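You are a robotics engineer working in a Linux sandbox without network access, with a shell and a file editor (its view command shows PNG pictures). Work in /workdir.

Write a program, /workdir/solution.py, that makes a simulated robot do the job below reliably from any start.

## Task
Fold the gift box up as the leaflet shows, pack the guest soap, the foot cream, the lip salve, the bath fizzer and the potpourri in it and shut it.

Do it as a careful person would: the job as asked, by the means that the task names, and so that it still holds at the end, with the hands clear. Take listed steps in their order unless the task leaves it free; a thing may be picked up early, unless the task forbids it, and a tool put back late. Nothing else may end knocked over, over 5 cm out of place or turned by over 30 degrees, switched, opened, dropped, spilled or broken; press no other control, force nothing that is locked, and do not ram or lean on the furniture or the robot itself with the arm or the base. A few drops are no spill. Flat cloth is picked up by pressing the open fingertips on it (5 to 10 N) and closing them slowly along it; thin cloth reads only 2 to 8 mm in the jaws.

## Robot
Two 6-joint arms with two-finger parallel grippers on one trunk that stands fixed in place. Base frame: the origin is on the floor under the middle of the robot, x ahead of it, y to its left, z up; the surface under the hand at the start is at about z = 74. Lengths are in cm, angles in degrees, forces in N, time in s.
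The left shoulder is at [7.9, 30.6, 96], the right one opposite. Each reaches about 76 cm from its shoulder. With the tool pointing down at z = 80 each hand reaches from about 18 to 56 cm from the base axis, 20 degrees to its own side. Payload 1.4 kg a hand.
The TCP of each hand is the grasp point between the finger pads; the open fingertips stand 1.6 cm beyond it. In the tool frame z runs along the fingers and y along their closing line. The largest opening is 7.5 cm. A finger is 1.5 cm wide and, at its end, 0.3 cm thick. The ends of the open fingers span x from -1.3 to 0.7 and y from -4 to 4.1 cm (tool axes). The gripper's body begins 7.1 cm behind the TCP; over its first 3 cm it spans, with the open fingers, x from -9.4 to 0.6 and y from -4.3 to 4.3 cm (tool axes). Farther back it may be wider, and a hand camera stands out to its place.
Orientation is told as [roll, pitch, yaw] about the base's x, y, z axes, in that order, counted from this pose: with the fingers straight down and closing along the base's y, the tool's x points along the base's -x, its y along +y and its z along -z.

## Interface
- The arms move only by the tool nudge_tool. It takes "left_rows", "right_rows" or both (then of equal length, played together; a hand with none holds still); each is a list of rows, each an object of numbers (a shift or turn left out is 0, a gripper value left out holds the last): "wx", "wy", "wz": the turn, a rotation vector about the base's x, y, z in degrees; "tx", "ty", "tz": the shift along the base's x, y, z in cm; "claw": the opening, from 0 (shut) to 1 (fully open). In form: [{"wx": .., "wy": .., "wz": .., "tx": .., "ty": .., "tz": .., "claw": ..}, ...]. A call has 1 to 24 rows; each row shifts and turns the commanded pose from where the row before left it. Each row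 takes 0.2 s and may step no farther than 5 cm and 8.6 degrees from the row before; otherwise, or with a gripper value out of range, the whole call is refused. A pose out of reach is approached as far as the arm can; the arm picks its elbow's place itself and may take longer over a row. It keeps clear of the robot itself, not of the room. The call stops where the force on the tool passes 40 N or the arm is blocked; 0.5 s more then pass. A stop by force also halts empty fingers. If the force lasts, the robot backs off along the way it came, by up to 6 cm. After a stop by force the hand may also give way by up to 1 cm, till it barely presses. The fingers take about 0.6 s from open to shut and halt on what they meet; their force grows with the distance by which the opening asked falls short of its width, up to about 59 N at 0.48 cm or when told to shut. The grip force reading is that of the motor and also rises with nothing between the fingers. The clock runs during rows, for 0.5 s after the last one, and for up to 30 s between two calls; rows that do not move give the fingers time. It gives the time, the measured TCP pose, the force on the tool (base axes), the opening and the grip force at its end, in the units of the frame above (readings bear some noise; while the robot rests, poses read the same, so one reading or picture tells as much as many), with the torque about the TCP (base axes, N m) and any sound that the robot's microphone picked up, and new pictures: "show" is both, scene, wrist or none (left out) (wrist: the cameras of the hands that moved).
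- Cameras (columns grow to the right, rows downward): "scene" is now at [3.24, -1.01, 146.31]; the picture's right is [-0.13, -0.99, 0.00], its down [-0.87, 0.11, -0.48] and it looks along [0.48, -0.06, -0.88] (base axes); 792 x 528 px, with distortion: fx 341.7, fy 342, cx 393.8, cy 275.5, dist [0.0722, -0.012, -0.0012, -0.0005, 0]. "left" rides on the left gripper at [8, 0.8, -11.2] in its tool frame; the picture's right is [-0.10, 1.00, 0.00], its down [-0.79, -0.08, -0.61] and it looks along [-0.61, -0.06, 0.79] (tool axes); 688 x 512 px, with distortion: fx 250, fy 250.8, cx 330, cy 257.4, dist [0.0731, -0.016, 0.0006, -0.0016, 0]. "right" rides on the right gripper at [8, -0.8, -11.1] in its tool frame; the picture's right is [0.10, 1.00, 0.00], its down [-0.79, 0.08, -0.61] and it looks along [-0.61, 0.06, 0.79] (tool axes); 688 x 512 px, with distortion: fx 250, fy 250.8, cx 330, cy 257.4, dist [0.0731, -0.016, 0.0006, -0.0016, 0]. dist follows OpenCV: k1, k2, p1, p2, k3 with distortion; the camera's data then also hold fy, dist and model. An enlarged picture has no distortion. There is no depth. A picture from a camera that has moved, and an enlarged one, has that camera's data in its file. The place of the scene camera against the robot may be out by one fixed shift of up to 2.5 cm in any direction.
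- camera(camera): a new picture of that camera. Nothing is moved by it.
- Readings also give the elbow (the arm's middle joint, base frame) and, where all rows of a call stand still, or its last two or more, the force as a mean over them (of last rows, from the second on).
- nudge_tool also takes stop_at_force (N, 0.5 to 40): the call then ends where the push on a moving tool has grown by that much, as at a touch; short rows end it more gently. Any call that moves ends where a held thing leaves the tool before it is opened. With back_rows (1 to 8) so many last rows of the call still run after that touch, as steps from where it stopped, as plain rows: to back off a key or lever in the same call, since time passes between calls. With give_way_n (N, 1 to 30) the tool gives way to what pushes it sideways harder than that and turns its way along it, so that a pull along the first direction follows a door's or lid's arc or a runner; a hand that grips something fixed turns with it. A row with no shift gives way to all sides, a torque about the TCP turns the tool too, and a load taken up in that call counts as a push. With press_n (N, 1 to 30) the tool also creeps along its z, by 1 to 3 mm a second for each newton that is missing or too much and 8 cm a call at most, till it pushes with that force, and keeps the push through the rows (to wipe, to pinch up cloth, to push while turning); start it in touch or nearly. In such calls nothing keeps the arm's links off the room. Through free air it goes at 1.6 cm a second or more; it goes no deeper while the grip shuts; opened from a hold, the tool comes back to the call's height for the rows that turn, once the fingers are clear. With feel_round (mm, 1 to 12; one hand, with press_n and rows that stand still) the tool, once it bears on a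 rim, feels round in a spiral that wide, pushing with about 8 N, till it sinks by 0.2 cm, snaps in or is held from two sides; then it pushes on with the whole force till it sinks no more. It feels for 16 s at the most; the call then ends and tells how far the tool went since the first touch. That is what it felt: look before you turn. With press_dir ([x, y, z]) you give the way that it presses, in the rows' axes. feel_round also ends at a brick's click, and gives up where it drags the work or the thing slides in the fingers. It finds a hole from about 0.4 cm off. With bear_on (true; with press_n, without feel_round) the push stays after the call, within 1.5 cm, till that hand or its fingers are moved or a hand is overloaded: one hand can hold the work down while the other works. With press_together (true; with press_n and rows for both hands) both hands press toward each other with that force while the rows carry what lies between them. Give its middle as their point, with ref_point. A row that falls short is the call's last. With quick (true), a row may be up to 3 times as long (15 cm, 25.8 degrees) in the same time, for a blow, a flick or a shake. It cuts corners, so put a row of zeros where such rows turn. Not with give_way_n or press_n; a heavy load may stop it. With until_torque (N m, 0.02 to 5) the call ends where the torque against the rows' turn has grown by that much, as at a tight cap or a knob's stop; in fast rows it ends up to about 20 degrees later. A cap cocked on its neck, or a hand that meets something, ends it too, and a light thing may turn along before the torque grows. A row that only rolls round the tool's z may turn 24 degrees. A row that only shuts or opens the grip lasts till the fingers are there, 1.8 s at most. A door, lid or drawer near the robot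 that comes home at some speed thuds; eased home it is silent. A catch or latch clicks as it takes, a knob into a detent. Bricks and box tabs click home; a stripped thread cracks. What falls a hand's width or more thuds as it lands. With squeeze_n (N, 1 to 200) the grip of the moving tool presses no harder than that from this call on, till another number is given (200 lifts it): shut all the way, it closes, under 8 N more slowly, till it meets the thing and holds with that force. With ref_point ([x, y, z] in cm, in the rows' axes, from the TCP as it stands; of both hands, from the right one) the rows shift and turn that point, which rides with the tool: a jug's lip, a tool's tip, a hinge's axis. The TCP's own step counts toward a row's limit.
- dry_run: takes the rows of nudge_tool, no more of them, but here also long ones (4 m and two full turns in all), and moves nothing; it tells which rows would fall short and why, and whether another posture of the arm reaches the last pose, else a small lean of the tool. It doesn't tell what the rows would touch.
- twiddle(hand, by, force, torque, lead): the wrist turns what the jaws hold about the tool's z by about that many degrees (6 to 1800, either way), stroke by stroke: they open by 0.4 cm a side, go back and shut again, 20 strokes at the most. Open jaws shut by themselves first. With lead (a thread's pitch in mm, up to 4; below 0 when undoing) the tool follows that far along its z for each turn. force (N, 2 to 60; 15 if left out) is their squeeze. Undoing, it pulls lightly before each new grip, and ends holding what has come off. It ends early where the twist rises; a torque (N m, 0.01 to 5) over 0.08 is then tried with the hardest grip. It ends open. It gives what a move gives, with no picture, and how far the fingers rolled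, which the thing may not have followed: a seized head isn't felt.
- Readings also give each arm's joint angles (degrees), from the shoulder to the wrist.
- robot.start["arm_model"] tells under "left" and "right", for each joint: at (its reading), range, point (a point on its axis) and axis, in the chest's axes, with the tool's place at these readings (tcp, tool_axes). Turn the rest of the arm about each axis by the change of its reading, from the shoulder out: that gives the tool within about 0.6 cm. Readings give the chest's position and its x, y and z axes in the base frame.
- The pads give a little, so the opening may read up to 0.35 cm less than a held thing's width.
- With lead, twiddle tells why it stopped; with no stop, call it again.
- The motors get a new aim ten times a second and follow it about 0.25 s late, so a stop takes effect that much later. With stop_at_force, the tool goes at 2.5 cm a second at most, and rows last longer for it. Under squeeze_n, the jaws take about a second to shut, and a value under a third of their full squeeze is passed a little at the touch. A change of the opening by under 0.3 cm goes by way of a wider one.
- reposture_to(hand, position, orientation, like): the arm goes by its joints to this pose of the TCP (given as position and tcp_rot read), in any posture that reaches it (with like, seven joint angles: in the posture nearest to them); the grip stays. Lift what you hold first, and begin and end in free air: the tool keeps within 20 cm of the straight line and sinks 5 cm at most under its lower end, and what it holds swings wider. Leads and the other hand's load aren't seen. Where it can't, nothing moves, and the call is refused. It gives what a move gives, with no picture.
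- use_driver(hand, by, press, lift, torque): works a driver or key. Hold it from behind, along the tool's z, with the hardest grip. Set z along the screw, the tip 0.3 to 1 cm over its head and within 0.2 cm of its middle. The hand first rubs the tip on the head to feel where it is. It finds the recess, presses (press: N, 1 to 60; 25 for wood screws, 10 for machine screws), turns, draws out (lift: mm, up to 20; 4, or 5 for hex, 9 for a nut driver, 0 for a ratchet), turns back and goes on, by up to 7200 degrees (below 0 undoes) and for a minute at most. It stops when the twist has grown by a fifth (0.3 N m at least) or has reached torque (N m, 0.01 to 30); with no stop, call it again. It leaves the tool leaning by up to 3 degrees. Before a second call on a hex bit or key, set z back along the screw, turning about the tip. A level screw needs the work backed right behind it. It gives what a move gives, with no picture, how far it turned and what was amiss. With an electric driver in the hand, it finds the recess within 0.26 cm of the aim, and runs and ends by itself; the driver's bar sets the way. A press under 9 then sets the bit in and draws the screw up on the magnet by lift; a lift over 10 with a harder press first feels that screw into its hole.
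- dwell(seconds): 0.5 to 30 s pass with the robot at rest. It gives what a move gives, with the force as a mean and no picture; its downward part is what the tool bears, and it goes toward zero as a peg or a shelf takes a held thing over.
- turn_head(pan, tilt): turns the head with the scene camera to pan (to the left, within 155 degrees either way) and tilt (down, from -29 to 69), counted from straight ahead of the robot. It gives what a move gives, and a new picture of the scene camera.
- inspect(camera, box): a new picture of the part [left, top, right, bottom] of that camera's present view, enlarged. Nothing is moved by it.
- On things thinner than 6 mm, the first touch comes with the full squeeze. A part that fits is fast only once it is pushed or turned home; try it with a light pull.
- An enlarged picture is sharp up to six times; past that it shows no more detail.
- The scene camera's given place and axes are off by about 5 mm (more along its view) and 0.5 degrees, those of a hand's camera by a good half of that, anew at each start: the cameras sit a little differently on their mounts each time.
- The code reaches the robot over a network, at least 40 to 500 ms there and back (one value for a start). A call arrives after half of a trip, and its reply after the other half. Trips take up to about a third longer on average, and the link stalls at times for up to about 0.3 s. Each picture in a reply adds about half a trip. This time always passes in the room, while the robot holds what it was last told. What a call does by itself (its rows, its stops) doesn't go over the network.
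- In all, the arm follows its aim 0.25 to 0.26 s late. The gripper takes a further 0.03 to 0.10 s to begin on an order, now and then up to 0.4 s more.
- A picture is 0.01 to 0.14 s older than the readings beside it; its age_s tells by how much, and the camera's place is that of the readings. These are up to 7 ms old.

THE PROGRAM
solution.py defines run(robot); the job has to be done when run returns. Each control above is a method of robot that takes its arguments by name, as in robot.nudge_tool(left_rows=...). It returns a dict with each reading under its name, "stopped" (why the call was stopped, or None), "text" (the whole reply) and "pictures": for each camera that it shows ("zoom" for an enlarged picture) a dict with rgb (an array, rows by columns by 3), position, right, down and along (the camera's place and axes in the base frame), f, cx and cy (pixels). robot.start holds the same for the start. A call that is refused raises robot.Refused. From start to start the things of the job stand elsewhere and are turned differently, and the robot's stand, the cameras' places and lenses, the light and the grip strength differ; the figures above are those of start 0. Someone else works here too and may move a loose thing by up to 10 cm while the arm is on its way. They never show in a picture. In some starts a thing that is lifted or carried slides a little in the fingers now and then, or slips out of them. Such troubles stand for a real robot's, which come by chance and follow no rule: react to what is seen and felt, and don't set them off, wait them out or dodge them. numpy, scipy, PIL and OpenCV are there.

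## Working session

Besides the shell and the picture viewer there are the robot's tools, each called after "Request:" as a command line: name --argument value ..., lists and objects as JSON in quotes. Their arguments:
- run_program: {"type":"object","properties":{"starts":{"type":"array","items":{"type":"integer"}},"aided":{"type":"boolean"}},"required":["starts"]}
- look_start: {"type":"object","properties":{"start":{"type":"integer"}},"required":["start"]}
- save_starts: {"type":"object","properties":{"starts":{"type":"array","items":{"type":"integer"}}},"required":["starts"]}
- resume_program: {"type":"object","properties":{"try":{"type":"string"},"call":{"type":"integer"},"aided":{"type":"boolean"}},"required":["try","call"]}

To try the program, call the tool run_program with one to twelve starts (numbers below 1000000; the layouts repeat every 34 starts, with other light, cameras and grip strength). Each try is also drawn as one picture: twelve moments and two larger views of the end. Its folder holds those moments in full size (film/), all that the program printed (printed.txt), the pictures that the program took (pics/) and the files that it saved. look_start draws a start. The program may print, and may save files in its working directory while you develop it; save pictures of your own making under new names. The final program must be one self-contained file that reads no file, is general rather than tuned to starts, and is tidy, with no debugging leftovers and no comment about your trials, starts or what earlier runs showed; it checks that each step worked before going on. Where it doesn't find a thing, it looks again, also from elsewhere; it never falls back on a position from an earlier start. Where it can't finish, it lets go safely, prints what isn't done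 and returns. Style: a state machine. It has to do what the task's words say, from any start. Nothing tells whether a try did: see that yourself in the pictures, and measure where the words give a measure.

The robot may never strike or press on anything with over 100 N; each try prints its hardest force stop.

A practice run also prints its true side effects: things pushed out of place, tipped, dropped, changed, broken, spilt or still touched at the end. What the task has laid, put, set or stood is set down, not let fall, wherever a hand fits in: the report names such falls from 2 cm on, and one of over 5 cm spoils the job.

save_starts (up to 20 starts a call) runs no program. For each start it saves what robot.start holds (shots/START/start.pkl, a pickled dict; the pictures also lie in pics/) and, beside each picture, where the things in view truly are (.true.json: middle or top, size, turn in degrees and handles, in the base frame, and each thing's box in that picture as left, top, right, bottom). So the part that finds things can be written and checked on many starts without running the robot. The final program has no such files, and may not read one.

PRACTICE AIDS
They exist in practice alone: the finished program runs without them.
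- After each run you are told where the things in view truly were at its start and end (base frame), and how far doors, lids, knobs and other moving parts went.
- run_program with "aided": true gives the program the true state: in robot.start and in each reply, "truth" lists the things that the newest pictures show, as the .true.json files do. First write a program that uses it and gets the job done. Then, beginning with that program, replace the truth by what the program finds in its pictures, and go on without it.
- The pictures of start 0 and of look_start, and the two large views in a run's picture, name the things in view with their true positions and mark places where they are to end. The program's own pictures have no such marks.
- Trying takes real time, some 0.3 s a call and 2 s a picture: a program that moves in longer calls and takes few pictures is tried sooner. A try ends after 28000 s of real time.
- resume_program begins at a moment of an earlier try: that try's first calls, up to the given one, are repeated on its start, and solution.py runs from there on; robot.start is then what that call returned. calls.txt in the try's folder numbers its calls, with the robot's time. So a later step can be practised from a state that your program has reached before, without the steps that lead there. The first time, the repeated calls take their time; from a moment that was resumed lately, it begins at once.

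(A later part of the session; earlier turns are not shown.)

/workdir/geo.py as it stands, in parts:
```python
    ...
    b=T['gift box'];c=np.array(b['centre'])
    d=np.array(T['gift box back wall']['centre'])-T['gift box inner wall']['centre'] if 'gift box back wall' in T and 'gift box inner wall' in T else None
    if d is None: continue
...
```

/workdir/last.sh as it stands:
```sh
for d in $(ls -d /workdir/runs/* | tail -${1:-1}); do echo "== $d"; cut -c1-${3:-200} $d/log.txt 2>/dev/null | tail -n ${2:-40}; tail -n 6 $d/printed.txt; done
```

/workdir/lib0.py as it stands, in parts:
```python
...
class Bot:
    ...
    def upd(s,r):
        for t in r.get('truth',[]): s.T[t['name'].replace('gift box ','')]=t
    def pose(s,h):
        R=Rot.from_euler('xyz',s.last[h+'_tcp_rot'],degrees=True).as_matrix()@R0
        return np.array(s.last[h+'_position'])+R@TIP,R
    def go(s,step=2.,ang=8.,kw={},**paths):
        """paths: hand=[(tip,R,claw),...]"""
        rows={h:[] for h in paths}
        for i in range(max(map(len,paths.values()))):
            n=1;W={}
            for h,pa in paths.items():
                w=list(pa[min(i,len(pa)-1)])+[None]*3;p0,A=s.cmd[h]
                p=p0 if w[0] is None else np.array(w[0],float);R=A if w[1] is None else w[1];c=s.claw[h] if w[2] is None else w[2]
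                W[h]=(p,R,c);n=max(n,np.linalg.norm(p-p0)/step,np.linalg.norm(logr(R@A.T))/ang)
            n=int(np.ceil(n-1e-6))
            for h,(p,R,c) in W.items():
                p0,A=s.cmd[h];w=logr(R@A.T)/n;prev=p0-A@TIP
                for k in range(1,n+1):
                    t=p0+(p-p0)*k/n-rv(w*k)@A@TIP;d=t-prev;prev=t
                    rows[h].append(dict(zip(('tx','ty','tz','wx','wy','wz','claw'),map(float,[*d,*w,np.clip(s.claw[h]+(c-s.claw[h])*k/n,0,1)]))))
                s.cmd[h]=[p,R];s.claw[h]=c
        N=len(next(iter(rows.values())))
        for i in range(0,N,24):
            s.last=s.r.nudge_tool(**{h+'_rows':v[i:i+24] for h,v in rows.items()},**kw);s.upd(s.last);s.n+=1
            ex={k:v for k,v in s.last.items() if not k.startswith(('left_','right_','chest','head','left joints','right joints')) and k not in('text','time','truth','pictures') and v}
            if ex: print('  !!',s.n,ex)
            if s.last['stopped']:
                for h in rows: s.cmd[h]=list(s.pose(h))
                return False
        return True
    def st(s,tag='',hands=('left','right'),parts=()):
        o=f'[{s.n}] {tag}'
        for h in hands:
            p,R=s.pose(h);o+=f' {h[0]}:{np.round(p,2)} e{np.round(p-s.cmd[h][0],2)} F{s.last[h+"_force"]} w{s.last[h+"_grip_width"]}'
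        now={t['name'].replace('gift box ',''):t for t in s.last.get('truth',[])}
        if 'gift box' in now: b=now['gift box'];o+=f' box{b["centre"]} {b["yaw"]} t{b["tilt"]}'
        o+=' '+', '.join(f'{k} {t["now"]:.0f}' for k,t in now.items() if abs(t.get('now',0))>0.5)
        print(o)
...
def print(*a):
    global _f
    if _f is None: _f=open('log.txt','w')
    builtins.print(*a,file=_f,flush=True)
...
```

```bash
cd /workdir
cat > motion.py <<'E'
import numpy as np
from scipy.spatial.transform import Rotation

UP = np.array([0., 0., 1.])
TOOL_DOWN = np.diag([-1., 1., -1.])
TIP = np.array([-0.3, 0., 1.6])
OPEN = 7.5
JOINTS = [0, 1, 3, 4, 5, 6]
JOINT_STIFFNESS = np.array([80., 80., 80., 10., 10., 10.])
JOINT_LAG = np.array([.23, .58, .54, .42, .42, .4])
JOINT_SAG = np.array([0., 0., .2, -.12, 0., 0.])


def unit(v):
    v = np.asarray(v, float)
    return v / np.linalg.norm(v)


def turn(vector):
    """Rotation matrix of a rotation vector in degrees."""
    return Rotation.from_rotvec(np.radians(vector)).as_matrix()


def turn_of(matrix):
    return np.degrees(Rotation.from_matrix(matrix).as_rotvec())


def cosd(a):
    return np.cos(np.radians(a))


def sind(a):
    return np.sin(np.radians(a))


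def tool_axes(along, camera_side):
    """Tool orientation with the fingers along one vector and the hand camera toward the other."""
    z = unit(along)
    x = unit(camera_side - z * (z @ np.asarray(camera_side, float)))
    return np.column_stack([x, np.cross(z, x), z])


class Trouble(Exception):
    """A step did not go as planned."""


class Arm:
    """Kinematics of one arm, the pose wanted of its fingertips and the command that yields it."""

    def __init__(self, start, name):
        model = start['arm_model'][name]
        chest = np.array(start['chest position'])
        self.name = name
        self.side = 1 if name == 'left' else -1
        self.q_model = np.array(model['at'])[JOINTS]
        self.low, self.high = np.array(model['range'], float)[JOINTS].T
        self.low[2] = 15
        self.points = np.array(model['point'])[JOINTS] + chest
        self.axes = np.array([unit(a) for a in np.array(model['axis'])[JOINTS]])
        self.cross = [np.cross(np.eye(3), a) for a in self.axes]
        self.model_R = Rotation.from_matrix(np.array(model['tool_axes']).T).as_matrix()
        self.model_tip = np.array(model['tcp']) + chest + self.model_R @ TIP
        self.read(start)
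        self.width = min(OPEN, self.opening)
        self.restart()

    def read(self, reply):
        self.seen_R = Rotation.from_euler('xyz', reply[self.name + '_tcp_rot'], degrees=True).as_matrix() @ TOOL_DOWN
        self.seen_tip = np.array(reply[self.name + '_position']) + self.seen_R @ TIP
        self.seen_q = np.array(reply[self.name + '_joint angles'])[JOINTS]
        self.felt = np.array(reply[self.name + '_force'])
        self.opening = reply[self.name + '_grip_width']

    def restart(self):
        """Take the measured pose as both the wanted and the commanded one."""
        self.q, self.tip, self.R = self.seen_q, self.seen_tip, self.seen_R
        self.command = self.tip - self.R @ TIP, self.R
        self.force = np.zeros(3)
        self.heading = np.zeros(6)

    def forward(self, q):
        """Fingertip, tool axes, and each joint's axis and place."""
        R, shift, axes, points = np.eye(3), np.zeros(3), [], []
        for axis, point, K, angle in zip(self.axes, self.points, self.cross, np.radians(q - self.q_model)):
            axes.append(R @ axis)
            points.append(R @ point + shift)
            R = R @ (np.eye(3) + np.sin(angle) * K + (1 - np.cos(angle)) * K @ K)
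            shift = points[-1] - R @ point
        return R @ self.model_tip + shift, R @ self.model_R, np.array(axes), np.array(points)

    def inverse(self, tip, R, q, margin=2.):
        """Joint angles for a pose, and what is missed in cm and degrees. The place counts for more than the turn."""
        low, high = self.low + margin, self.high - margin
        q = np.clip(q, low, high)
        for _ in range(50):
            at, axes_now, axes, points = self.forward(q)
            error = np.r_[tip - at, 3 * np.radians(turn_of(R @ axes_now.T))]
            J = np.vstack([np.cross(axes, at - points).T, 3 * axes.T])
            for _ in range(2):
                step = np.degrees(np.linalg.solve(J.T @ J + .3 * np.eye(6), J.T @ error))
                J[:, ((q <= low) & (step < 0)) | ((q >= high) & (step > 0))] = 0
            if abs(step).max() < .02:
                break
            q = np.clip(q + step * min(1, 12 / abs(step).max()), low, high)
        return q, np.linalg.norm(error[:3]), np.degrees(np.linalg.norm(error[3:]) / 3)

    def posture(self, tip, R, margin=2.):
        """Like inverse, but from neutral postures instead of the present one."""
        bearing = np.degrees(np.arctan2(*(tip - self.points[0])[1::-1]))
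        tries = [self.inverse(tip, R, np.array([bearing, 30, 85, 50, 90, roll]), margin) for roll in (-60, 60)]
        return min(tries, key=lambda found: found[1] + found[2] / 10)

    def row(self, q, width, force):
        """The row that brings the soft joints to q while the fingertips push with this force."""
        self.heading = np.clip(self.heading + (q - self.q) / .3, -1, 1)
        self.q = q
        tip, _, axes, points = self.forward(q)
        spring = np.degrees(np.cross(axes, tip - points) @ force / 100 / JOINT_STIFFNESS)
        aim = np.clip(q + spring + JOINT_LAG * self.heading - JOINT_SAG, self.low + .7, self.high - .7)
        tip, R = self.forward(aim)[:2]
        shift, spin = tip - R @ TIP - self.command[0], turn_of(R @ self.command[1].T)
        share = 1 / max(1, np.linalg.norm(shift) / 4.9, np.linalg.norm(spin) / 8.5)
        self.command = self.command[0] + share * shift, turn(share * spin) @ self.command[1]
        values = [*share * shift, *share * spin, np.clip(width / OPEN, 0, 1)]
        return dict(zip(('tx', 'ty', 'tz', 'wx', 'wy', 'wz', 'claw'), map(float, values)))


class Aim:
    """A way point of one hand. What is left out stays as it is."""

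    def __init__(self, tip=None, R=None, width=None, force=None):
        self.values = tip, R, width, force

    def resolve(self, arm):
        now = arm.tip, arm.R, arm.width, arm.force
        return [old if new is None else np.array(new, float) for new, old in zip(self.values, now)]


STAY = Aim()
NO_FORCE = np.zeros(3)


class Body:
    """Moves the two arms."""

    def __init__(self, robot):
        self.robot = robot
        self.left, self.right = self.arms = [Arm(robot.start, name) for name in ('left', 'right')]
        self.reply = robot.start

    def move(self, paths, step=2., swing=7., **options):
        """Straight lines through the way points {arm: [Aim, ...]}, at most step cm and swing degrees a row."""
        rows = {arm: [] for arm in paths}
        for i in range(max(map(len, paths.values()))):
            goals = {arm: (path[i] if i < len(path) else STAY).resolve(arm) for arm, path in paths.items()}
            count = max(max(np.linalg.norm(tip - arm.tip) / step, np.linalg.norm(turn_of(R @ arm.R.T)) / swing,
                            np.linalg.norm(force - arm.force) / 4) for arm, (tip, R, _, force) in goals.items())
            count = max(1, int(np.ceil(count - 1e-6)))
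            for arm, (tip, R, width, force) in goals.items():
                spin = turn_of(R @ arm.R.T)
                for t in np.arange(1, count + 1) / count:
                    q, arm.missed_cm, arm.missed_deg = arm.inverse(arm.tip + (tip - arm.tip) * t, turn(spin * t) @ arm.R, arm.q)
                    rows[arm].append(arm.row(q, arm.width + (width - arm.width) * t, arm.force + (force - arm.force) * t))
                arm.tip, arm.R, arm.width, arm.force = tip, R, width, force
        self.send(rows, options)

    def travel(self, aims, **options):
        """Through free air by the joints, to {arm: Aim}."""
        goals = {arm: aim.resolve(arm) for arm, aim in aims.items()}
        ends = {arm: arm.posture(*goal[:2])[0] for arm, goal in goals.items()}
        count = 2
        for arm, end in ends.items():
            poses = [arm.forward(q)[:2] for q in np.linspace(arm.q, end, 9)]
            for (a, A), (b, B) in zip(poses, poses[1:]):
                count = max(count, 8 * np.linalg.norm(b - a) / 3.8, 8 * np.linalg.norm(turn_of(B @ A.T)) / 7.5)
        count = int(np.ceil(count))
        rows = {}
        for arm, (tip, R, width, _) in goals.items():
            floor = min(arm.tip[2], tip[2])
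            rows[arm] = []
            for q in np.linspace(arm.q, ends[arm], count + 1)[1:]:
                at, axes = arm.forward(q)[:2]
                if at[2] < floor:
                    q = arm.inverse(np.r_[at[:2], floor], axes, q)[0]
                rows[arm].append(arm.row(q, width, NO_FORCE))
            arm.tip, arm.R, arm.width, arm.force = tip, R, width, NO_FORCE
        self.send(rows, options)

    def send(self, rows, options):
        for first in range(0, max(map(len, rows.values())), 24):
            part = {arm.name + '_rows': own[first:first + 24] for arm, own in rows.items()}
            self.hear(self.robot.nudge_tool(**part, **options))
            short = [text for key, text in self.reply.items() if 'out of reach' in key]
            if self.reply['stopped'] or short:
                for arm in rows:
                    arm.restart()
                raise Trouble(self.reply['stopped'] or short[0])

    def hear(self, reply):
        self.reply = reply
        for arm in self.arms:
            arm.read(reply)
E
cat > dbg.py <<'E'
# practice-only helpers
import os,builtins,numpy as np
from motion import *
np.set_printoptions(suppress=True,precision=2,linewidth=200)
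START=int(os.getcwd().split('start')[-1].split('_')[0]) if 'start' in os.getcwd() else 0
_f=None
def log(*a):
    global _f
    if _f is None: _f=open('log.txt','w')
    builtins.print(*a,file=_f,flush=True)
AB={'left side':'Ls','right side':'Rs','left front ear':'Lfe','right front ear':'Rfe','left back ear':'Lbe','right back ear':'Rbe','front wall':'fw','wall top':'top','inner wall':'in','back wall':'bw','lid':'lid','left lid wing':'Lw','right lid wing':'Rw','lid flap':'flap'}
class DBody(Body):
    def __init__(s,robot):
        super().__init__(robot);s.T={};s.n=0;s.upd(robot.start);s.cam=None
    def upd(s,r):
        s.now={t['name'].replace('gift box ',''):t for t in r.get('truth',[])};s.T.update(s.now)
    def hear(s,r):
        super().hear(r);s.upd(r);s.n+=1
        ex={k:v for k,v in r.items() if not k.startswith(('left_','right_','chest','head','left joints','right joints','stops so')) and k not in('text','time','truth','pictures') and v}
        if ex: log('  !!',s.n,ex)
    def st(s,tag='',arms=(),box=None):
        o=f'[{s.n}] {tag}'
        for a in arms:
            L=(lambda v:box.axes.T@v) if box else (lambda v:v)
            e=a.forward(a.q)
            o+=f' {a.name[0]}:{np.round(L(a.seen_tip-(box.centre if box else 0)),1)} e{np.round(L(a.seen_tip-a.tip),1)} r{np.round(L(turn_of(a.seen_R@a.R.T))).astype(int)} F{np.round(L(a.felt)).astype(int)} w{a.opening:.1f}'
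            if np.linalg.norm(turn_of(e[1]@a.R.T))>1: o+=f' MISS{np.round(a.q).astype(int)}'
        if 'gift box' in s.now: b=s.now['gift box'];o+=f' box{b["centre"]}{b["yaw"]:.0f}'+(f' t{b["tilt"]}' if b['tilt'] else '')
        o+=' '+' '.join(f'{v}={s.now[k]["now"]:.0f}' for k,v in AB.items() if abs(s.now.get(k,{}).get('now',0))>0.9)
        log(' '.join(o.split()).replace('[ ','['))
    def zoom(s,P,w=200):
        if s.cam is None:
            s.cam=s.robot.start['pictures'].get('scene')
            if s.cam is None: s.cam=s.robot.camera(camera='scene')['pictures']['scene'];s.n+=1
        c=s.cam;d=np.array(P)-c['position'];u=c['f']*(d@c['right'])/(d@c['along'])+c['cx'];v=c['f']*(d@c['down'])/(d@c['along'])+c['cy']
        u=np.clip(u,w/2,792-w/2);v=np.clip(v,w/3,528-w/3)
        r=s.robot.inspect(camera='scene',box=[int(u-w/2),int(v-w/3),int(u+w/2),int(v+w/3)]);s.n+=1;s.upd(r)
        return r['pictures']['zoom']
    def box(s):
        t=s.T['gift box'];y=t['yaw']
        return Frame(np.array(t['centre'][:2]+[74.]),y)
class Frame:
    def __init__(s,c,yaw):
        s.centre=c;s.axes=turn(UP*yaw)
        if abs(yaw)>90: s.axes=s.axes@np.diag([-1.,1,1])
    def at(s,*p): return s.centre+s.axes@np.array(p if len(p)>1 else p[0],float)
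    def aim(s,p=None,z=None,x=None,w=None,F=None):
        return Aim(None if p is None else s.at(p),None if z is None else tool_axes(s.axes@np.array(z,float),s.axes@np.array(x,float)),w,None if F is None else s.axes@np.array(F,float))
E
cat > solution.py <<'E'
import sys; sys.path.insert(0,'/workdir')
from dbg import *
def run(robot):
    b=DBody(robot);v=START//34
    park=lambda a:Aim([28,34*a.side,94],TOOL_DOWN)
    b.travel({a:park(a) for a in b.arms})
    N,S=[(22,13),(22,17)][v]
    for s,arm,name in((-1,b.right,'left side'),(1,b.left,'right side')):
        out=np.array([s,0,0.]);cam=np.array([0,arm.side,0.]);H=np.array([s*8.66,4*arm.side,.3]);L=5.14
        def P(roll,w,d,dz=0,**k):
            up=UP*cosd(roll)-out*sind(roll);o=out*cosd(roll)+UP*sind(roll)
            return f.aim(H-out*d+o*w/2+UP*dz,-up,cam,**k)
        def span(roll,d,h):
            return d*cosd(roll)+np.sqrt(max(0,L*L-(h+d*sind(roll))**2))
        f=b.box();b.travel({arm:P(-2.5,7.5,1.6,8,w=7.5) if 0 else f.aim(H+out*2.1+8*UP,-UP,cam,7.5)})
        for bite in range(2):
            f=b.box();a0=b.T[name]['now'];h=L*sind(a0);d=6.7-L*cosd(a0)
            A=P(-2.5,7.5,d,1.2);b.move({arm:[A]})
            b.move({arm:[P(-2.5,7.5,d),Aim(force=-6*UP),Aim(width=6.5,force=-N*UP)]},step=.4,squeeze_n=S)
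            b.move({arm:[Aim(width=0),STAY,STAY]});b.st('sq',[arm],f)
            d=max(0,arm.opening+.15-L*cosd(a0))
            for rr in ((5,10,15,20),(25,30,35,40)):
                b.move({arm:[P(r,span(r,d,h),d) for r in rr]});b.st(rr[-1],[arm],f)
            b.move({arm:[Aim(force=-5*UP)]})
            A=P(40,7.5,d,F=-5*UP);A.values=A.values[:2]+(7.5,A.values[3])
            b.move({arm:[A]},step=.3);b.st('open',[arm],f)
            b.move({arm:[P(40,7.5,d,F=0*UP),P(40,7.5,d,1),P(0,7.5,d,1.2)]});b.st('back',[arm],f)
        f=b.box()
        def G(a,r=2.,w=None,F=None):
            u=out*cosd(a)+UP*sind(a);return f.aim(H-.15*UP+u*r,-u,cam,w,F)
        b.move({arm:[G(80)]});b.move({arm:[Aim(width=0),STAY,STAY]},squeeze_n=30);b.st('grip',[arm],f)
        for a in ([90,105,115] if v==0 else [115,125]):
            b.move({arm:[G(x,w=0,F=-3*UP) for x in np.linspace(a-25,a,5)]});b.st(a,[arm],f)
            b.move({arm:[G(a-15,F=0*UP),G(a-22,w=3),STAY,STAY]});b.st('rel',[arm],f)
        b.move({arm:[G(95,9)]});b.travel({arm:park(arm)});b.st('end')
    b.zoom(f.at(0,0,0))
E
```

```text
(no output)
```

Request:
run_program --starts '[1,35]' --aided true

```text
start 1: the program crashed; ended at 21 s after 8 calls; force stops 0; side effects: none; picture: runs/015_start1/film.png
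truly, at the start (base frame, cm): gift box middle [37.3, 1.4, 74.1], turned 5.0 degrees; guest soap middle [28.0, -28.6, 75.0], turned 35.0 degrees; gift box inside top [37.3, 1.6, 74.3], turned 5.0 degrees; foot cream middle [46.4, -26.6, 75.0], turned -51.0 degrees; lip salve middle [44.1, -41.9, 74.8], turned 8.0 degrees; bath fizzer middle [41.1, 45.9, 75.0], turned -169.0 degrees; potpourri middle [58.6, 37.3, 75.0], turned 101.0 degrees; gift box lid flap middle [34.3, 35.0, 74.1], turned to 0.0 degrees (shut 90.0, open 0.0); gift box lid middle [35.3, 24.3, 74.1], turned to 0.0 degrees (shut 90.0, open 0.0); gift box right lid wing middle [45.4, 25.5, 74.1], turned to 0.0 degrees (shut 90.0, open 0.0); gift box left lid wing middle [25.1, 23.7, 74.1], turned to 0.0 degrees (shut 90.0, open 0.0); gift box inner wall middle [38.8, -15.9, 74.1], turned to 0.0 degrees (shut 90.0, open 0.0); gift box back wall middle [36.2, 13.1, 74.1], turned to -0.0 degrees (shut 90.0, open 0.0); gift box left front ear middle [27.1, -11.2, 74.1], turned to -0.0 degrees (shut 90.0, open 0.0); gift box wall top middle [38.5, -13.1, 74.1], turned to -0.0 degrees (shut 90.0, open 0.0); gift box right back ear middle [47.4, 14.1, 74.1], turned to 0.0 degrees (shut 90.0, open 0.0)
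truly, at the end (base frame, cm): gift box middle [37.7, 1.6, 74.1], turned 5.0 degrees; gift box inside top [37.7, 1.8, 74.3], turned 5.0 degrees; lip salve middle [44.1, -41.9, 74.8], turned 8.0 degrees; bath fizzer middle [41.1, 45.9, 75.0], turned -169.0 degrees; potpourri middle [58.6, 37.3, 75.0], turned 101.0 degrees; gift box left side middle [26.7, 0.6, 75.2], turned to 23.0 degrees (shut 90.0, open 0.0); gift box left front ear middle [27.8, -11.1, 75.1], turned to 0.1 degrees (shut 90.0, open 0.0); gift box front wall middle [38.8, -10.0, 74.2], turned to 0.0 degrees (shut 90.0, open 0.0); gift box wall top middle [39.0, -12.9, 74.2], turned to -0.0 degrees (shut 90.0, open 0.0); gift box inner wall middle [39.3, -15.7, 74.2], turned to -0.0 degrees (shut 90.0, open 0.0); gift box left back ear middle [25.7, 12.3, 75.1], turned to 0.0 degrees (shut 90.0, open 0.0); gift box back wall middle [36.7, 13.3, 74.2], turned to 0.0 degrees (shut 90.0, open 0.0); gift box right side middle [48.9, 2.6, 74.1], turned to -0.0 degrees (shut 90.0, open 0.0); gift box right front ear middle [49.9, -9.1, 74.2], turned to 0.1 degrees (shut 90.0, open 0.0); gift box lid flap middle [34.7, 35.2, 74.1], turned to 0.0 degrees (shut 90.0, open 0.0); gift box left lid wing middle [25.5, 23.9, 74.2], turned to 0.0 degrees (shut 90.0, open 0.0)
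truly, parts that move: gift box lid flap turns from 90 (shut) to 0 (open) degrees: 0 at the start, 0 to 0 on the way, 0 at the end; gift box lid turns from 90 (shut) to 0 (open) degrees: 0 at the start, 0 to 0 on the way, 0 at the end; gift box right lid wing turns from 90 (shut) to 0 (open) degrees: 0 at the start, 0 to 0 on the way, 0 at the end; gift box left lid wing turns from 90 (shut) to 0 (open) degrees: 0 at the start, 0 to 0 on the way, 0 at the end; gift box inner wall turns from 90 (shut) to 0 (open) degrees: 0 at the start, 0 to 0 on the way, -0 at the end; gift box back wall turns from 90 (shut) to 0 (open) degrees: -0 at the start, -0 to 0.1 on the way, 0 at the end; gift box left front ear turns from 90 (shut) to 0 (open) degrees: -0 at the start, -0 to 0.1 on the way, 0.1 at the end; gift box wall top turns from 90 (shut) to 0 (open) degrees: -0 at the start, -0 to -0 on the way, -0 at the end
Traceback (most recent call last):
  File "solution.py", line 24, in run
    b.move({arm:[Aim(force=-5*UP)]})
    ~~~~~~^^^^^^^^^^^^^^^^^^^^^^^^^^
  File "/workdir/motion.py", line 165, in move
    self.send(rows, options)
    ~~~~~~~~~^^^^^^^^^^^^^^^
  File "/workdir/motion.py", line 197, in send
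    raise Trouble(self.reply['stopped'] or short[0])
motion.Trouble: stopped in row 5 (right hand): the held thing left the tool; the commanded pose is now the measured one

start 35: the program crashed; ended at 21 s after 8 calls; force stops 1, the hardest at 40 N; side effects: none; picture: runs/015_start35/film.png
truly, at the start (base frame, cm): gift box middle [37.3, 1.4, 74.1], turned 5.0 degrees; guest soap middle [28.0, -28.6, 75.0], turned 35.0 degrees; gift box inside top [37.3, 1.6, 74.3], turned 5.0 degrees; foot cream middle [46.4, -26.6, 75.0], turned -51.0 degrees; lip salve middle [44.1, -41.9, 74.8], turned 8.0 degrees; bath fizzer middle [41.1, 45.9, 75.0], turned -169.0 degrees; potpourri middle [58.6, 37.3, 75.0], turned 101.0 degrees; gift box lid flap middle [34.3, 35.0, 74.1], turned to 0.0 degrees (shut 90.0, open 0.0); gift box lid middle [35.3, 24.3, 74.1], turned to 0.0 degrees (shut 90.0, open 0.0); gift box right lid wing middle [45.4, 25.5, 74.1], turned to 0.0 degrees (shut 90.0, open 0.0); gift box left lid wing middle [25.1, 23.7, 74.1], turned to 0.0 degrees (shut 90.0, open 0.0); gift box inner wall middle [38.8, -15.9, 74.1], turned to 0.0 degrees (shut 90.0, open 0.0); gift box back wall middle [36.2, 13.1, 74.1], turned to -0.0 degrees (shut 90.0, open 0.0); gift box left front ear middle [27.1, -11.2, 74.1], turned to -0.0 degrees (shut 90.0, open 0.0); gift box right back ear middle [47.4, 14.1, 74.1], turned to 0.0 degrees (shut 90.0, open 0.0); gift box wall top middle [38.5, -13.1, 74.1], turned to -0.0 degrees (shut 90.0, open 0.0)
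truly, at the end (base frame, cm): gift box middle [37.5, 1.5, 74.1], turned 4.0 degrees; gift box inside top [37.5, 1.7, 74.3], turned 4.0 degrees; foot cream middle [46.4, -26.6, 75.0], turned -51.0 degrees; lip salve middle [44.1, -41.9, 74.8], turned 8.0 degrees; bath fizzer middle [41.1, 45.9, 75.0], turned -169.0 degrees; potpourri middle [58.6, 37.3, 75.0], turned 101.0 degrees; gift box left side middle [26.5, 0.7, 74.9], turned to 17.7 degrees (shut 90.0, open 0.0); gift box left front ear middle [27.4, -11.1, 74.9], turned to 0.1 degrees (shut 90.0, open 0.0); gift box front wall middle [38.4, -10.2, 74.2], turned to 0.2 degrees (shut 90.0, open 0.0); gift box wall top middle [38.6, -13.1, 74.2], turned to -0.0 degrees (shut 90.0, open 0.0); gift box inner wall middle [38.8, -15.9, 74.2], turned to -0.0 degrees (shut 90.0, open 0.0); gift box left back ear middle [25.6, 12.3, 74.9], turned to 0.0 degrees (shut 90.0, open 0.0); gift box back wall middle [36.6, 13.2, 74.2], turned to 0.0 degrees (shut 90.0, open 0.0); gift box right side middle [48.7, 2.3, 74.2], turned to 0.0 degrees (shut 90.0, open 0.0); gift box right front ear middle [49.6, -9.4, 74.2], turned to 0.0 degrees (shut 90.0, open 0.0); gift box lid flap middle [35.0, 35.1, 74.1], turned to -0.0 degrees (shut 90.0, open 0.0)
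truly, parts that move: gift box lid flap turns from 90 (shut) to 0 (open) degrees: 0 at the start, 0 to 0 on the way, -0 at the end; gift box lid turns from 90 (shut) to 0 (open) degrees: 0 at the start, 0 to 0 on the way, 0 at the end; gift box right lid wing turns from 90 (shut) to 0 (open) degrees: 0 at the start, 0 to 0 on the way, 0 at the end; gift box left lid wing turns from 90 (shut) to 0 (open) degrees: 0 at the start, 0 to 0 on the way, 0 at the end; gift box inner wall turns from 90 (shut) to 0 (open) degrees: 0 at the start, 0 to 0 on the way, -0 at the end; gift box back wall turns from 90 (shut) to 0 (open) degrees: -0 at the start, -0 to 0.1 on the way, 0 at the end; gift box left front ear turns from 90 (shut) to 0 (open) degrees: -0 at the start, -0 to 0.1 on the way, 0.1 at the end; gift box right back ear turns from 90 (shut) to 0 (open) degrees: 0 at the start, 0 to 0 on the way, 0 at the end
Traceback (most recent call last):
  File "solution.py", line 24, in run
    b.move({arm:[Aim(force=-5*UP)]})
    ~~~~~~^^^^^^^^^^^^^^^^^^^^^^^^^^
  File "/workdir/motion.py", line 165, in move
    self.send(rows, options)
    ~~~~~~~~~^^^^^^^^^^^^^^^
  File "/workdir/motion.py", line 197, in send
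    raise Trouble(self.reply['stopped'] or short[0])
motion.Trouble: stopped in row 3 (right hand): the force on the tool passed its limit at 40 N (the readings are from after the stop); the commanded pose is now the measured one
```

```bash
cd /workdir && sh last.sh 2 40 170
```

```text
== /workdir/runs/015_start1
[5] sq r:[-11.2 -4. -0.1] e[-0.3 0. -0.2] r[0 1 0] F[0 0 22] w6.7 box[37.1, 1.4, 74.1]5
[6] 20 r:[-10.5 -4.2 1. ] e[-0.4 -0.2 -0.4] r[-1 0 1] F[-8 -3 20] w6.4 box[37.1, 1.4, 74.1]5 Ls=30
[7] 40 r:[-9.9 -4.3 1.6] e[-0.5 -0.3 -0.8] r[0 -1 1] F[-16 -8 23] w5.5 MISS[43 67 59 86 67 -58] box[37.3, 1.5, 74.1]5 Ls=51
  !! 8 {'stopped': 'stopped in row 5 (right hand): the held thing left the tool; the commanded pose is now the measured one', 'stopped in row 5 (right hand)': 'the held t
  File "/workdir/motion.py", line 165, in move
    self.send(rows, options)
    ~~~~~~~~~^^^^^^^^^^^^^^^
  File "/workdir/motion.py", line 197, in send
    raise Trouble(self.reply['stopped'] or short[0])
motion.Trouble: stopped in row 5 (right hand): the held thing left the tool; the commanded pose is now the measured one
== /workdir/runs/015_start35
[5] sq r:[-11.5 -4. -0.1] e[-0.6 0. -0.2] r[0 1 -1] F[-2 1 22] w6.0 box[37.1, 1.4, 74.1]5
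[6] 20 r:[-11. -4.1 1. ] e[-0.5 -0.1 -0.4] r[-1 0 0] F[-7 -3 20] w5.6 box[37.1, 1.4, 74.1]5 Ls=27
[7] 40 r:[-10.8 -4.3 1.3] e[-0.9 -0.3 -0.9] r[-2 0 1] F[-16 -8 21] w4.7 box[37.3, 1.4, 74.1]5 Ls=44
  !! 8 {'stopped': 'stopped in row 3 (right hand): the force on the tool passed its limit at 40 N (the readings are from after the stop); the commanded pose is now the me
  File "/workdir/motion.py", line 165, in move
    self.send(rows, options)
    ~~~~~~~~~^^^^^^^^^^^^^^^
  File "/workdir/motion.py", line 197, in send
    raise Trouble(self.reply['stopped'] or short[0])
motion.Trouble: stopped in row 3 (right hand): the force on the tool passed its limit at 40 N (the readings are from after the stop); the commanded pose is now the measured one
```

```bash
cd /workdir
cat > solution.py <<'E'
import sys; sys.path.insert(0,'/workdir')
from dbg import *
def run(robot):
    try: main(robot)
    except Trouble as e: log('TROUBLE',e)
def main(robot):
    b=DBody(robot);v=START//34
    park=lambda a:Aim([28,34*a.side,94],TOOL_DOWN)
    b.travel({a:park(a) for a in b.arms})
    N,S=18,11
    if v==0: arm,name,out,cam,H,L,lean=b.right,'left side',[-1,0,0],[0,-1,0],[-8.66,-5,.3],5.14,22
    else: arm,name,out,cam,H,L,lean=b.left,'lid flap',[0,1,0],[-1,0,0],[0,31.57,.3],4.18,0
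    out,cam,H=map(np.array,(out,cam,H))
    def ax(roll):
        up=UP*cosd(roll)-out*sind(roll);return -(up*cosd(lean)+cam*sind(lean)),cam
    def P(roll,g,d,dz=0,**k):
        return f.aim(H-out*d+(out*cosd(roll)+UP*sind(roll))*g/2+UP*dz,*ax(roll),**k)
    def span(roll,d,h):
        return d*cosd(roll)+np.sqrt(max(0,L*L-(h+d*sind(roll))**2))
    f=b.box();b.travel({arm:P(0,7.5,1.6,8,w=7.5)})
    for bite in range(2 if v==0 else 1):
        f=b.box();a0=b.T[name]['now'];h=L*sind(a0);d=6.7-L*cosd(a0)
        b.move({arm:[P(-2.5,7.5,d,1.2)]})
        b.move({arm:[P(-2.5,7.5,d),Aim(force=-6*UP),Aim(width=6.5,force=-N*UP)]},step=.4,squeeze_n=S)
        b.move({arm:[Aim(width=0),STAY]});b.st('sq',[arm],f)
        d=max(0,arm.opening+.15-L*cosd(a0))
        for rr in ((5,10,15,20),(25,30,35,40)):
            b.move({arm:[P(r,span(r,d,h),d) for r in rr]});b.st(rr[-1],[arm],f)
        g=arm.opening
        b.move({arm:[P(40,g,d,w=g+.5),P(40,7.5,d,w=7.5,F=-4*UP)]},step=.3);b.st('open',[arm],f)
        b.move({arm:[Aim(force=0*UP),P(40,7.5,d,1),P(0,7.5,d,.7)]});b.st('back',[arm],f)
    f=b.box()
    if v==0:
        def G(a,r=2.,w=None,F=None):
            u=out*cosd(a)+UP*sind(a);return f.aim(H-.15*UP+u*r,*ax(a-90),w,F)
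        b.move({arm:[G(80)]});b.move({arm:[Aim(width=0),STAY,STAY]},squeeze_n=40);b.st('grip',[arm],f)
        for a in (110,130,145):
            b.move({arm:[G(a-30),Aim(width=0),STAY]+[G(x,w=0,F=-3*UP) for x in np.linspace(a-30,a,6)]});b.st(a,[arm],f)
            b.move({arm:[G(a-15,F=0*UP),G(a-35),G(a-40,w=3),STAY,STAY]});b.st('rel',[arm],f)
        b.move({arm:[G(95,9)]})
    else:
        ho=b.right
        b.travel({ho:f.aim([0,4,6],[0,.5,-1],[-1,0,0],0)});b.move({ho:[f.aim([0,4,1.3])]});b.move({ho:[f.aim([0,4,.2]),Aim(force=-15*UP)]},step=.4)
        def Q(a,r,F=0):
            u=out*cosd(a)+UP*sind(a);n=UP*cosd(a)-out*sind(a)
            p=H+u*L-UP*1.0 if a<90 else H+u*(L-1)
            return f.aim(p+out*.45,*ax(0),0,n*F)
        b.move({arm:[P(0,7.5,d,4),f.aim(H+out*5.3+4*UP,w=0),STAY,f.aim(H+out*5.3+.3*UP)]})
        for a in (70,90,110,130,150,170):
            f=b.box();a0=b.T[name]['now'];A=np.linspace(a0,a,7);Fs=[min(1,(x-a0)/30)*8 for x in A]
            b.move({arm:[Q(x,0,F) for x,F in zip(A,Fs)]+[STAY],ho:[f.aim(F=out*F*sind(x)*.6-15*UP) for x,F in zip(A,Fs)]});b.st(a,[arm,ho],f)
            b.move({arm:[Q(x,0,F) for x,F in zip(A,[0,0,0,0,2,4,6])][::-1],ho:[Aim(force=-15*UP)]});b.st('rel')
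    b.zoom(f.at(H))
E
```

```text
(no output)
```

Request:
run_program --starts '[1,35]' --aided true

```text
start 1: the program ran to its end; ended at 69 s after 26 calls; force stops 0; side effects: none; picture: runs/016_start1/film.png
truly, at the start (base frame, cm): gift box middle [37.3, 1.4, 74.1], turned 5.0 degrees; guest soap middle [28.0, -28.6, 75.0], turned 35.0 degrees; gift box inside top [37.3, 1.6, 74.3], turned 5.0 degrees; foot cream middle [46.4, -26.6, 75.0], turned -51.0 degrees; lip salve middle [44.1, -41.9, 74.8], turned 8.0 degrees; bath fizzer middle [41.1, 45.9, 75.0], turned -169.0 degrees; potpourri middle [58.6, 37.3, 75.0], turned 101.0 degrees; gift box lid flap middle [34.3, 35.0, 74.1], turned to 0.0 degrees (shut 90.0, open 0.0); gift box lid middle [35.3, 24.3, 74.1], turned to 0.0 degrees (shut 90.0, open 0.0); gift box right lid wing middle [45.4, 25.5, 74.1], turned to 0.0 degrees (shut 90.0, open 0.0); gift box left lid wing middle [25.1, 23.7, 74.1], turned to 0.0 degrees (shut 90.0, open 0.0); gift box inner wall middle [38.8, -15.9, 74.1], turned to 0.0 degrees (shut 90.0, open 0.0); gift box back wall middle [36.2, 13.1, 74.1], turned to -0.0 degrees (shut 90.0, open 0.0); gift box left front ear middle [27.1, -11.2, 74.1], turned to -0.0 degrees (shut 90.0, open 0.0); gift box wall top middle [38.5, -13.1, 74.1], turned to -0.0 degrees (shut 90.0, open 0.0); gift box right back ear middle [47.4, 14.1, 74.1], turned to 0.0 degrees (shut 90.0, open 0.0)
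truly, at the end (base frame, cm): gift box middle [38.7, 2.3, 74.2], turned 4.0 degrees; guest soap middle [28.0, -28.6, 75.0], turned 35.0 degrees; gift box inside top [38.7, 2.5, 74.3], turned 4.0 degrees; foot cream middle [46.4, -26.6, 75.0], turned -51.0 degrees; lip salve middle [44.1, -41.9, 74.8], turned 8.0 degrees; bath fizzer middle [41.1, 45.9, 75.0], turned -169.0 degrees; potpourri middle [58.6, 37.3, 75.0], turned 101.0 degrees; gift box left front ear middle [30.2, -10.1, 76.6], turned to -1.1 degrees (shut 90.0, open 0.0); gift box left side middle [29.3, 1.6, 76.6], turned to 73.4 degrees (shut 90.0, open 0.0); gift box front wall middle [39.6, -9.4, 74.2], turned to 0.3 degrees (shut 90.0, open 0.0); gift box wall top middle [39.8, -12.2, 74.2], turned to 0.1 degrees (shut 90.0, open 0.0); gift box inner wall middle [40.0, -15.1, 74.2], turned to 0.0 degrees (shut 90.0, open 0.0); gift box left back ear middle [28.4, 13.2, 76.6], turned to -1.1 degrees (shut 90.0, open 0.0); gift box right front ear middle [50.8, -8.5, 74.2], turned to 0.9 degrees (shut 90.0, open 0.0); gift box lid flap middle [36.0, 35.9, 74.2], turned to 0.0 degrees (shut 90.0, open 0.0); gift box back wall middle [37.8, 14.0, 74.2], turned to -0.0 degrees (shut 90.0, open 0.0)
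truly, parts that move: gift box lid flap turns from 90 (shut) to 0 (open) degrees: 0 at the start, 0 to 0 on the way, 0 at the end; gift box lid turns from 90 (shut) to 0 (open) degrees: 0 at the start, 0 to 0 on the way, 0 at the end; gift box right lid wing turns from 90 (shut) to 0 (open) degrees: 0 at the start, 0 to 0 on the way, 0 at the end; gift box left lid wing turns from 90 (shut) to 0 (open) degrees: 0 at the start, 0 to 0 on the way, 0 at the end; gift box inner wall turns from 90 (shut) to 0 (open) degrees: 0 at the start, 0 to 0 on the way, 0 at the end; gift box back wall turns from 90 (shut) to 0 (open) degrees: -0 at the start, -0.7 to -0 on the way, -0 at the end; gift box left front ear turns from 90 (shut) to 0 (open) degrees: -0 at the start, -2.6 to 0.1 on the way, -1.1 at the end; gift box wall top turns from 90 (shut) to 0 (open) degrees: -0 at the start, -0 to 0.1 on the way, 0.1 at the end

start 35: the program ran to its end; ended at 67 s after 26 calls; force stops 0; side effects: gift is still touched; gift flap is still touched; picture: runs/016_start35/film.png
truly, at the start (base frame, cm): gift box middle [37.3, 1.4, 74.1], turned 5.0 degrees; guest soap middle [28.0, -28.6, 75.0], turned 35.0 degrees; gift box inside top [37.3, 1.6, 74.3], turned 5.0 degrees; foot cream middle [46.4, -26.6, 75.0], turned -51.0 degrees; lip salve middle [44.1, -41.9, 74.8], turned 8.0 degrees; bath fizzer middle [41.1, 45.9, 75.0], turned -169.0 degrees; potpourri middle [58.6, 37.3, 75.0], turned 101.0 degrees; gift box lid flap middle [34.3, 35.0, 74.1], turned to 0.0 degrees (shut 90.0, open 0.0); gift box lid middle [35.3, 24.3, 74.1], turned to 0.0 degrees (shut 90.0, open 0.0); gift box right lid wing middle [45.4, 25.5, 74.1], turned to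 0.0 degrees (shut 90.0, open 0.0); gift box left lid wing middle [25.1, 23.7, 74.1], turned to 0.0 degrees (shut 90.0, open 0.0); gift box inner wall middle [38.8, -15.9, 74.1], turned to 0.0 degrees (shut 90.0, open 0.0); gift box back wall middle [36.2, 13.1, 74.1], turned to -0.0 degrees (shut 90.0, open 0.0); gift box left front ear middle [27.1, -11.2, 74.1], turned to -0.0 degrees (shut 90.0, open 0.0); gift box right back ear middle [47.4, 14.1, 74.1], turned to 0.0 degrees (shut 90.0, open 0.0); gift box wall top middle [38.5, -13.1, 74.1], turned to -0.0 degrees (shut 90.0, open 0.0)
truly, at the end (base frame, cm): gift box middle [37.3, 1.9, 74.1], turned 5.0 degrees; guest soap middle [28.0, -28.6, 75.0], turned 35.0 degrees; gift box inside top [37.3, 2.1, 74.3], turned 5.0 degrees; bath fizzer middle [41.1, 45.9, 75.0], turned -169.0 degrees; potpourri middle [58.6, 37.3, 75.0], turned 101.0 degrees; gift box lid flap middle [34.5, 35.4, 74.1], turned to -0.0 degrees (shut 90.0, open 0.0); gift box back wall middle [36.3, 13.6, 74.1], turned to 0.1 degrees (shut 90.0, open 0.0); gift box left side middle [26.1, 1.0, 74.2], turned to 0.0 degrees (shut 90.0, open 0.0); gift box right side middle [48.5, 2.8, 74.2], turned to 0.0 degrees (shut 90.0, open 0.0); gift box lid middle [35.4, 24.7, 74.1], turned to -0.0 degrees (shut 90.0, open 0.0); gift box left back ear middle [25.2, 12.6, 74.2], turned to 0.0 degrees (shut 90.0, open 0.0); gift box right back ear middle [47.5, 14.4, 74.2], turned to 0.0 degrees (shut 90.0, open 0.0); gift box front wall middle [38.3, -9.8, 74.1], turned to -0.0 degrees (shut 90.0, open 0.0); gift box left lid wing middle [25.2, 24.2, 74.2], turned to 0.1 degrees (shut 90.0, open 0.0); gift box right lid wing middle [45.5, 25.9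, 74.2], turned to 0.1 degrees (shut 90.0, open 0.0); gift box wall top middle [38.5, -12.7, 74.2], turned to -0.0 degrees (shut 90.0, open 0.0)
truly, parts that move: gift box lid flap turns from 90 (shut) to 0 (open) degrees: 0 at the start, 0 to 4.9 on the way, -0 at the end; gift box lid turns from 90 (shut) to 0 (open) degrees: 0 at the start, -0.1 to 0 on the way, -0 at the end; gift box right lid wing turns from 90 (shut) to 0 (open) degrees: 0 at the start, 0 to 0.1 on the way, 0.1 at the end; gift box left lid wing turns from 90 (shut) to 0 (open) degrees: 0 at the start, 0 to 0.1 on the way, 0.1 at the end; gift box inner wall turns from 90 (shut) to 0 (open) degrees: 0 at the start, 0 to 0 on the way, 0 at the end; gift box back wall turns from 90 (shut) to 0 (open) degrees: -0 at the start, -0 to 0.1 on the way, 0.1 at the end; gift box left front ear turns from 90 (shut) to 0 (open) degrees: -0 at the start, -0 to -0 on the way, 0 at the end; gift box right back ear turns from 90 (shut) to 0 (open) degrees: 0 at the start, 0 to 0 on the way, 0 at the end
```

```bash
cd /workdir && sh last.sh 2 40 200
```

```text
== /workdir/runs/016_start1
[5] sq r:[-11.1 -5.3 0.5] e[-0.3 -0.3 0.4] r[-1 0 0] F[-1 0 26] w6.9 box[37.1, 1.4, 74.1]5
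[6] 20 r:[-10.2 -5.5 1.6] e[-0.2 -0.5 0.1] r[-2 -1 1] F[-6 1 21] w6.5 box[37.1, 1.4, 74.1]5 Ls=31
[7] 40 r:[-9.4 -5.6 2. ] e[-0.2 -0.6 -0.4] r[-2 0 2] F[-7 -1 18] w5.4 box[37.4, 1.5, 74.1]5 Ls=25
[8] open r:[-10.3 -5.3 3.1] e[-0.6 -0.3 0.4] r[-1 2 0] F[6 2 4] w7.4 box[37.3, 1.5, 74.1]5 Ls=23
[9] back r:[-10.4 -4.9 1.1] e[0.1 0.1 0.1] r[0 0 0] F[4 2 -2] w7.5 box[37.3, 1.5, 74.1]5 Ls=23
[12] sq r:[-10.7 -5.1 0.5] e[-0.2 -0.1 0.4] r[-1 0 0] F[-3 -1 25] w6.6 box[37.3, 1.4, 74.1]5 Ls=23
[13] 20 r:[-9.6 -5.3 1.5] e[-0. -0.3 0.1] r[-2 -1 1] F[-3 0 19] w6.0 box[37.3, 1.4, 74.1]5 Ls=56
[14] 40 r:[-8.7 -5.4 1.9] e[0.1 -0.4 -0.2] r[-1 -1 2] F[-3 0 18] w4.8 box[37.3, 1.4, 74.1]5 Ls=84
[15] open r:[-10.4 -5.2 3.1] e[-0.9 -0.2 0.4] r[-1 3 0] F[4 2 2] w7.4 box[37.5, 1.5, 74.1]5 Ls=40
[16] back r:[-10.3 -4.8 1.1] e[0.1 0.2 0.1] r[1 0 0] F[5 3 -2] w7.5 box[37.5, 1.5, 74.1]5 Ls=40
[18] grip r:[-7.5 -4.1 3.3] e[1.5 0.9 1.2] r[2 -4 0] F[-2 -2 3] w0.2 box[39.8, 2.2, 74.1]5 Ls=76
[19] 110 r:[-6.1 -4.3 3. ] e[1.9 0.7 0.9] r[1 -4 0] F[-2 1 5] w0.2 box[39.8, 2.2, 74.1]5 Ls=106
[20] rel r:[-9.3 -4.9 2.1] e[0.1 0.1 0.1] r[0 0 0] F[3 1 0] w3.0 box[39.8, 2.2, 74.1]4 Ls=53
[21] 130 r:[-6.1 -4.7 2.1] e[1.3 0.3 0.5] r[1 -3 0] F[-5 -1 6] w0.2 box[38.9, 2.4, 74.1]5 Ls=127
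[22] rel r:[-8.7 -5.1 1.9] e[-0.1 -0.1 -0.2] r[0 1 0] F[4 2 -2] w3.0 box[38.5, 2.3, 74.1]4 Ls=66
[23] 145 r:[-6.3 -4.7 1.6] e[0.7 0.3 0.3] r[1 -8 -3] F[-5 -1 7] w0.2 MISS[31 72 58 86 48 -65] box[38.7, 2.4, 74.2]1 Ls=138 Lfe=-3 Lbe=-2
[24] rel r:[-8.4 -5. 2. ] e[-0.2 0. -0. ] r[0 1 0] F[3 1 -2] w3.0 box[38.6, 2.3, 74.1]4 Ls=79 Lfe=-1 Lbe=-1
== /workdir/runs/016_start35
[5] sq l:[0. 32.8 -0.2] e[0. 0. -0.3] r[0 0 0] F[2 0 18] w6.5 box[37.3, 1.5, 74.2]5
[6] 20 l:[0. 31.1 0.4] e[0. -1. -1.] r[-3 0 1] F[-1 2 15] w3.2 box[37.3, 1.9, 74.2]5 flap=5
[7] 40 l:[-0.1 29.8 -0.3] e[-0.1 -1.5 -2.4] r[-6 -1 3] F[-5 6 12] w0.0 box[37.3, 2.3, 74.2]5 flap=5
[8] open l:[-0. 32.4 2.5] e[-0. 0.3 -0.2] r[1 0 0] F[2 0 2] w7.5 box[37.3, 1.9, 74.2]5 flap=5
[9] back l:[-0.2 32.8 1. ] e[-0.2 -0.1 -0. ] r[0 0 0] F[-2 -1 1] w7.5 box[37.3, 1.9, 74.2]5 flap=5
[14] 70 l:[-0.2 30.1 4. ] e[-0.2 -3.3 0.7] r[-8 1 0] F[-3 1 -1] w0.0 r:[-0.4 4.2 0.5] e[-0.4 0.2 0.3] r[0 1 0] F[2 -3 18] w0.0 box[37.3, 1.9, 74.1]5 flap=4
[15] rel box[37.3, 1.9, 74.1]5
[16] 90 l:[-0.1 28.5 3.8] e[-0.1 -3.5 0.3] r[-8 1 0] F[1 1 0] w0.0 r:[-0.4 4.2 0.5] e[-0.4 0.2 0.3] r[0 1 0] F[-2 -5 18] w0.0 box[37.3, 1.9, 74.1]5 flap=4
[17] rel box[37.3, 1.9, 74.1]5
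[18] 110 l:[0.3 27.5 3.4] e[0.3 -3.4 0.2] r[-8 0 0] F[1 0 0] w0.0 r:[-0.4 4.2 0.5] e[-0.4 0.2 0.3] r[0 1 0] F[-2 -6 18] w0.0 box[37.3, 1.9, 74.1]5 flap=4
[19] rel box[37.3, 1.9, 74.1]5
[20] 130 l:[-0.1 26.9 2.2] e[-0.1 -3.1 -0.5] r[-7 0 0] F[0 0 2] w0.0 r:[-0.4 4.2 0.4] e[-0.4 0.2 0.2] r[0 1 0] F[2 -3 18] w0.0 box[37.3, 1.9, 74.1]5 flap=4
[21] rel box[37.3, 1.9, 74.1]5
[22] 150 l:[-0.1 27.3 1.1] e[-0.1 -1.9 -0.8] r[-5 0 1] F[0 2 2] w0.0 r:[-0.4 4.1 0.5] e[-0.4 0.1 0.3] r[0 1 0] F[0 -3 19] w0.0 box[37.3, 1.9, 74.1]5 flap=4
[23] rel box[37.3, 1.9, 74.1]5
[24] 170 l:[-0.4 27.9 0.2] e[-0.4 -1. -0.7] r[-3 0 0] F[0 0 4] w0.0 r:[-0.4 4.1 0.4] e[-0.4 0.1 0.2] r[0 1 0] F[-2 -2 17] w0.0 box[37.3, 1.9, 74.1]5 flap=4
[25] rel box[37.3, 1.9, 74.1]5
```

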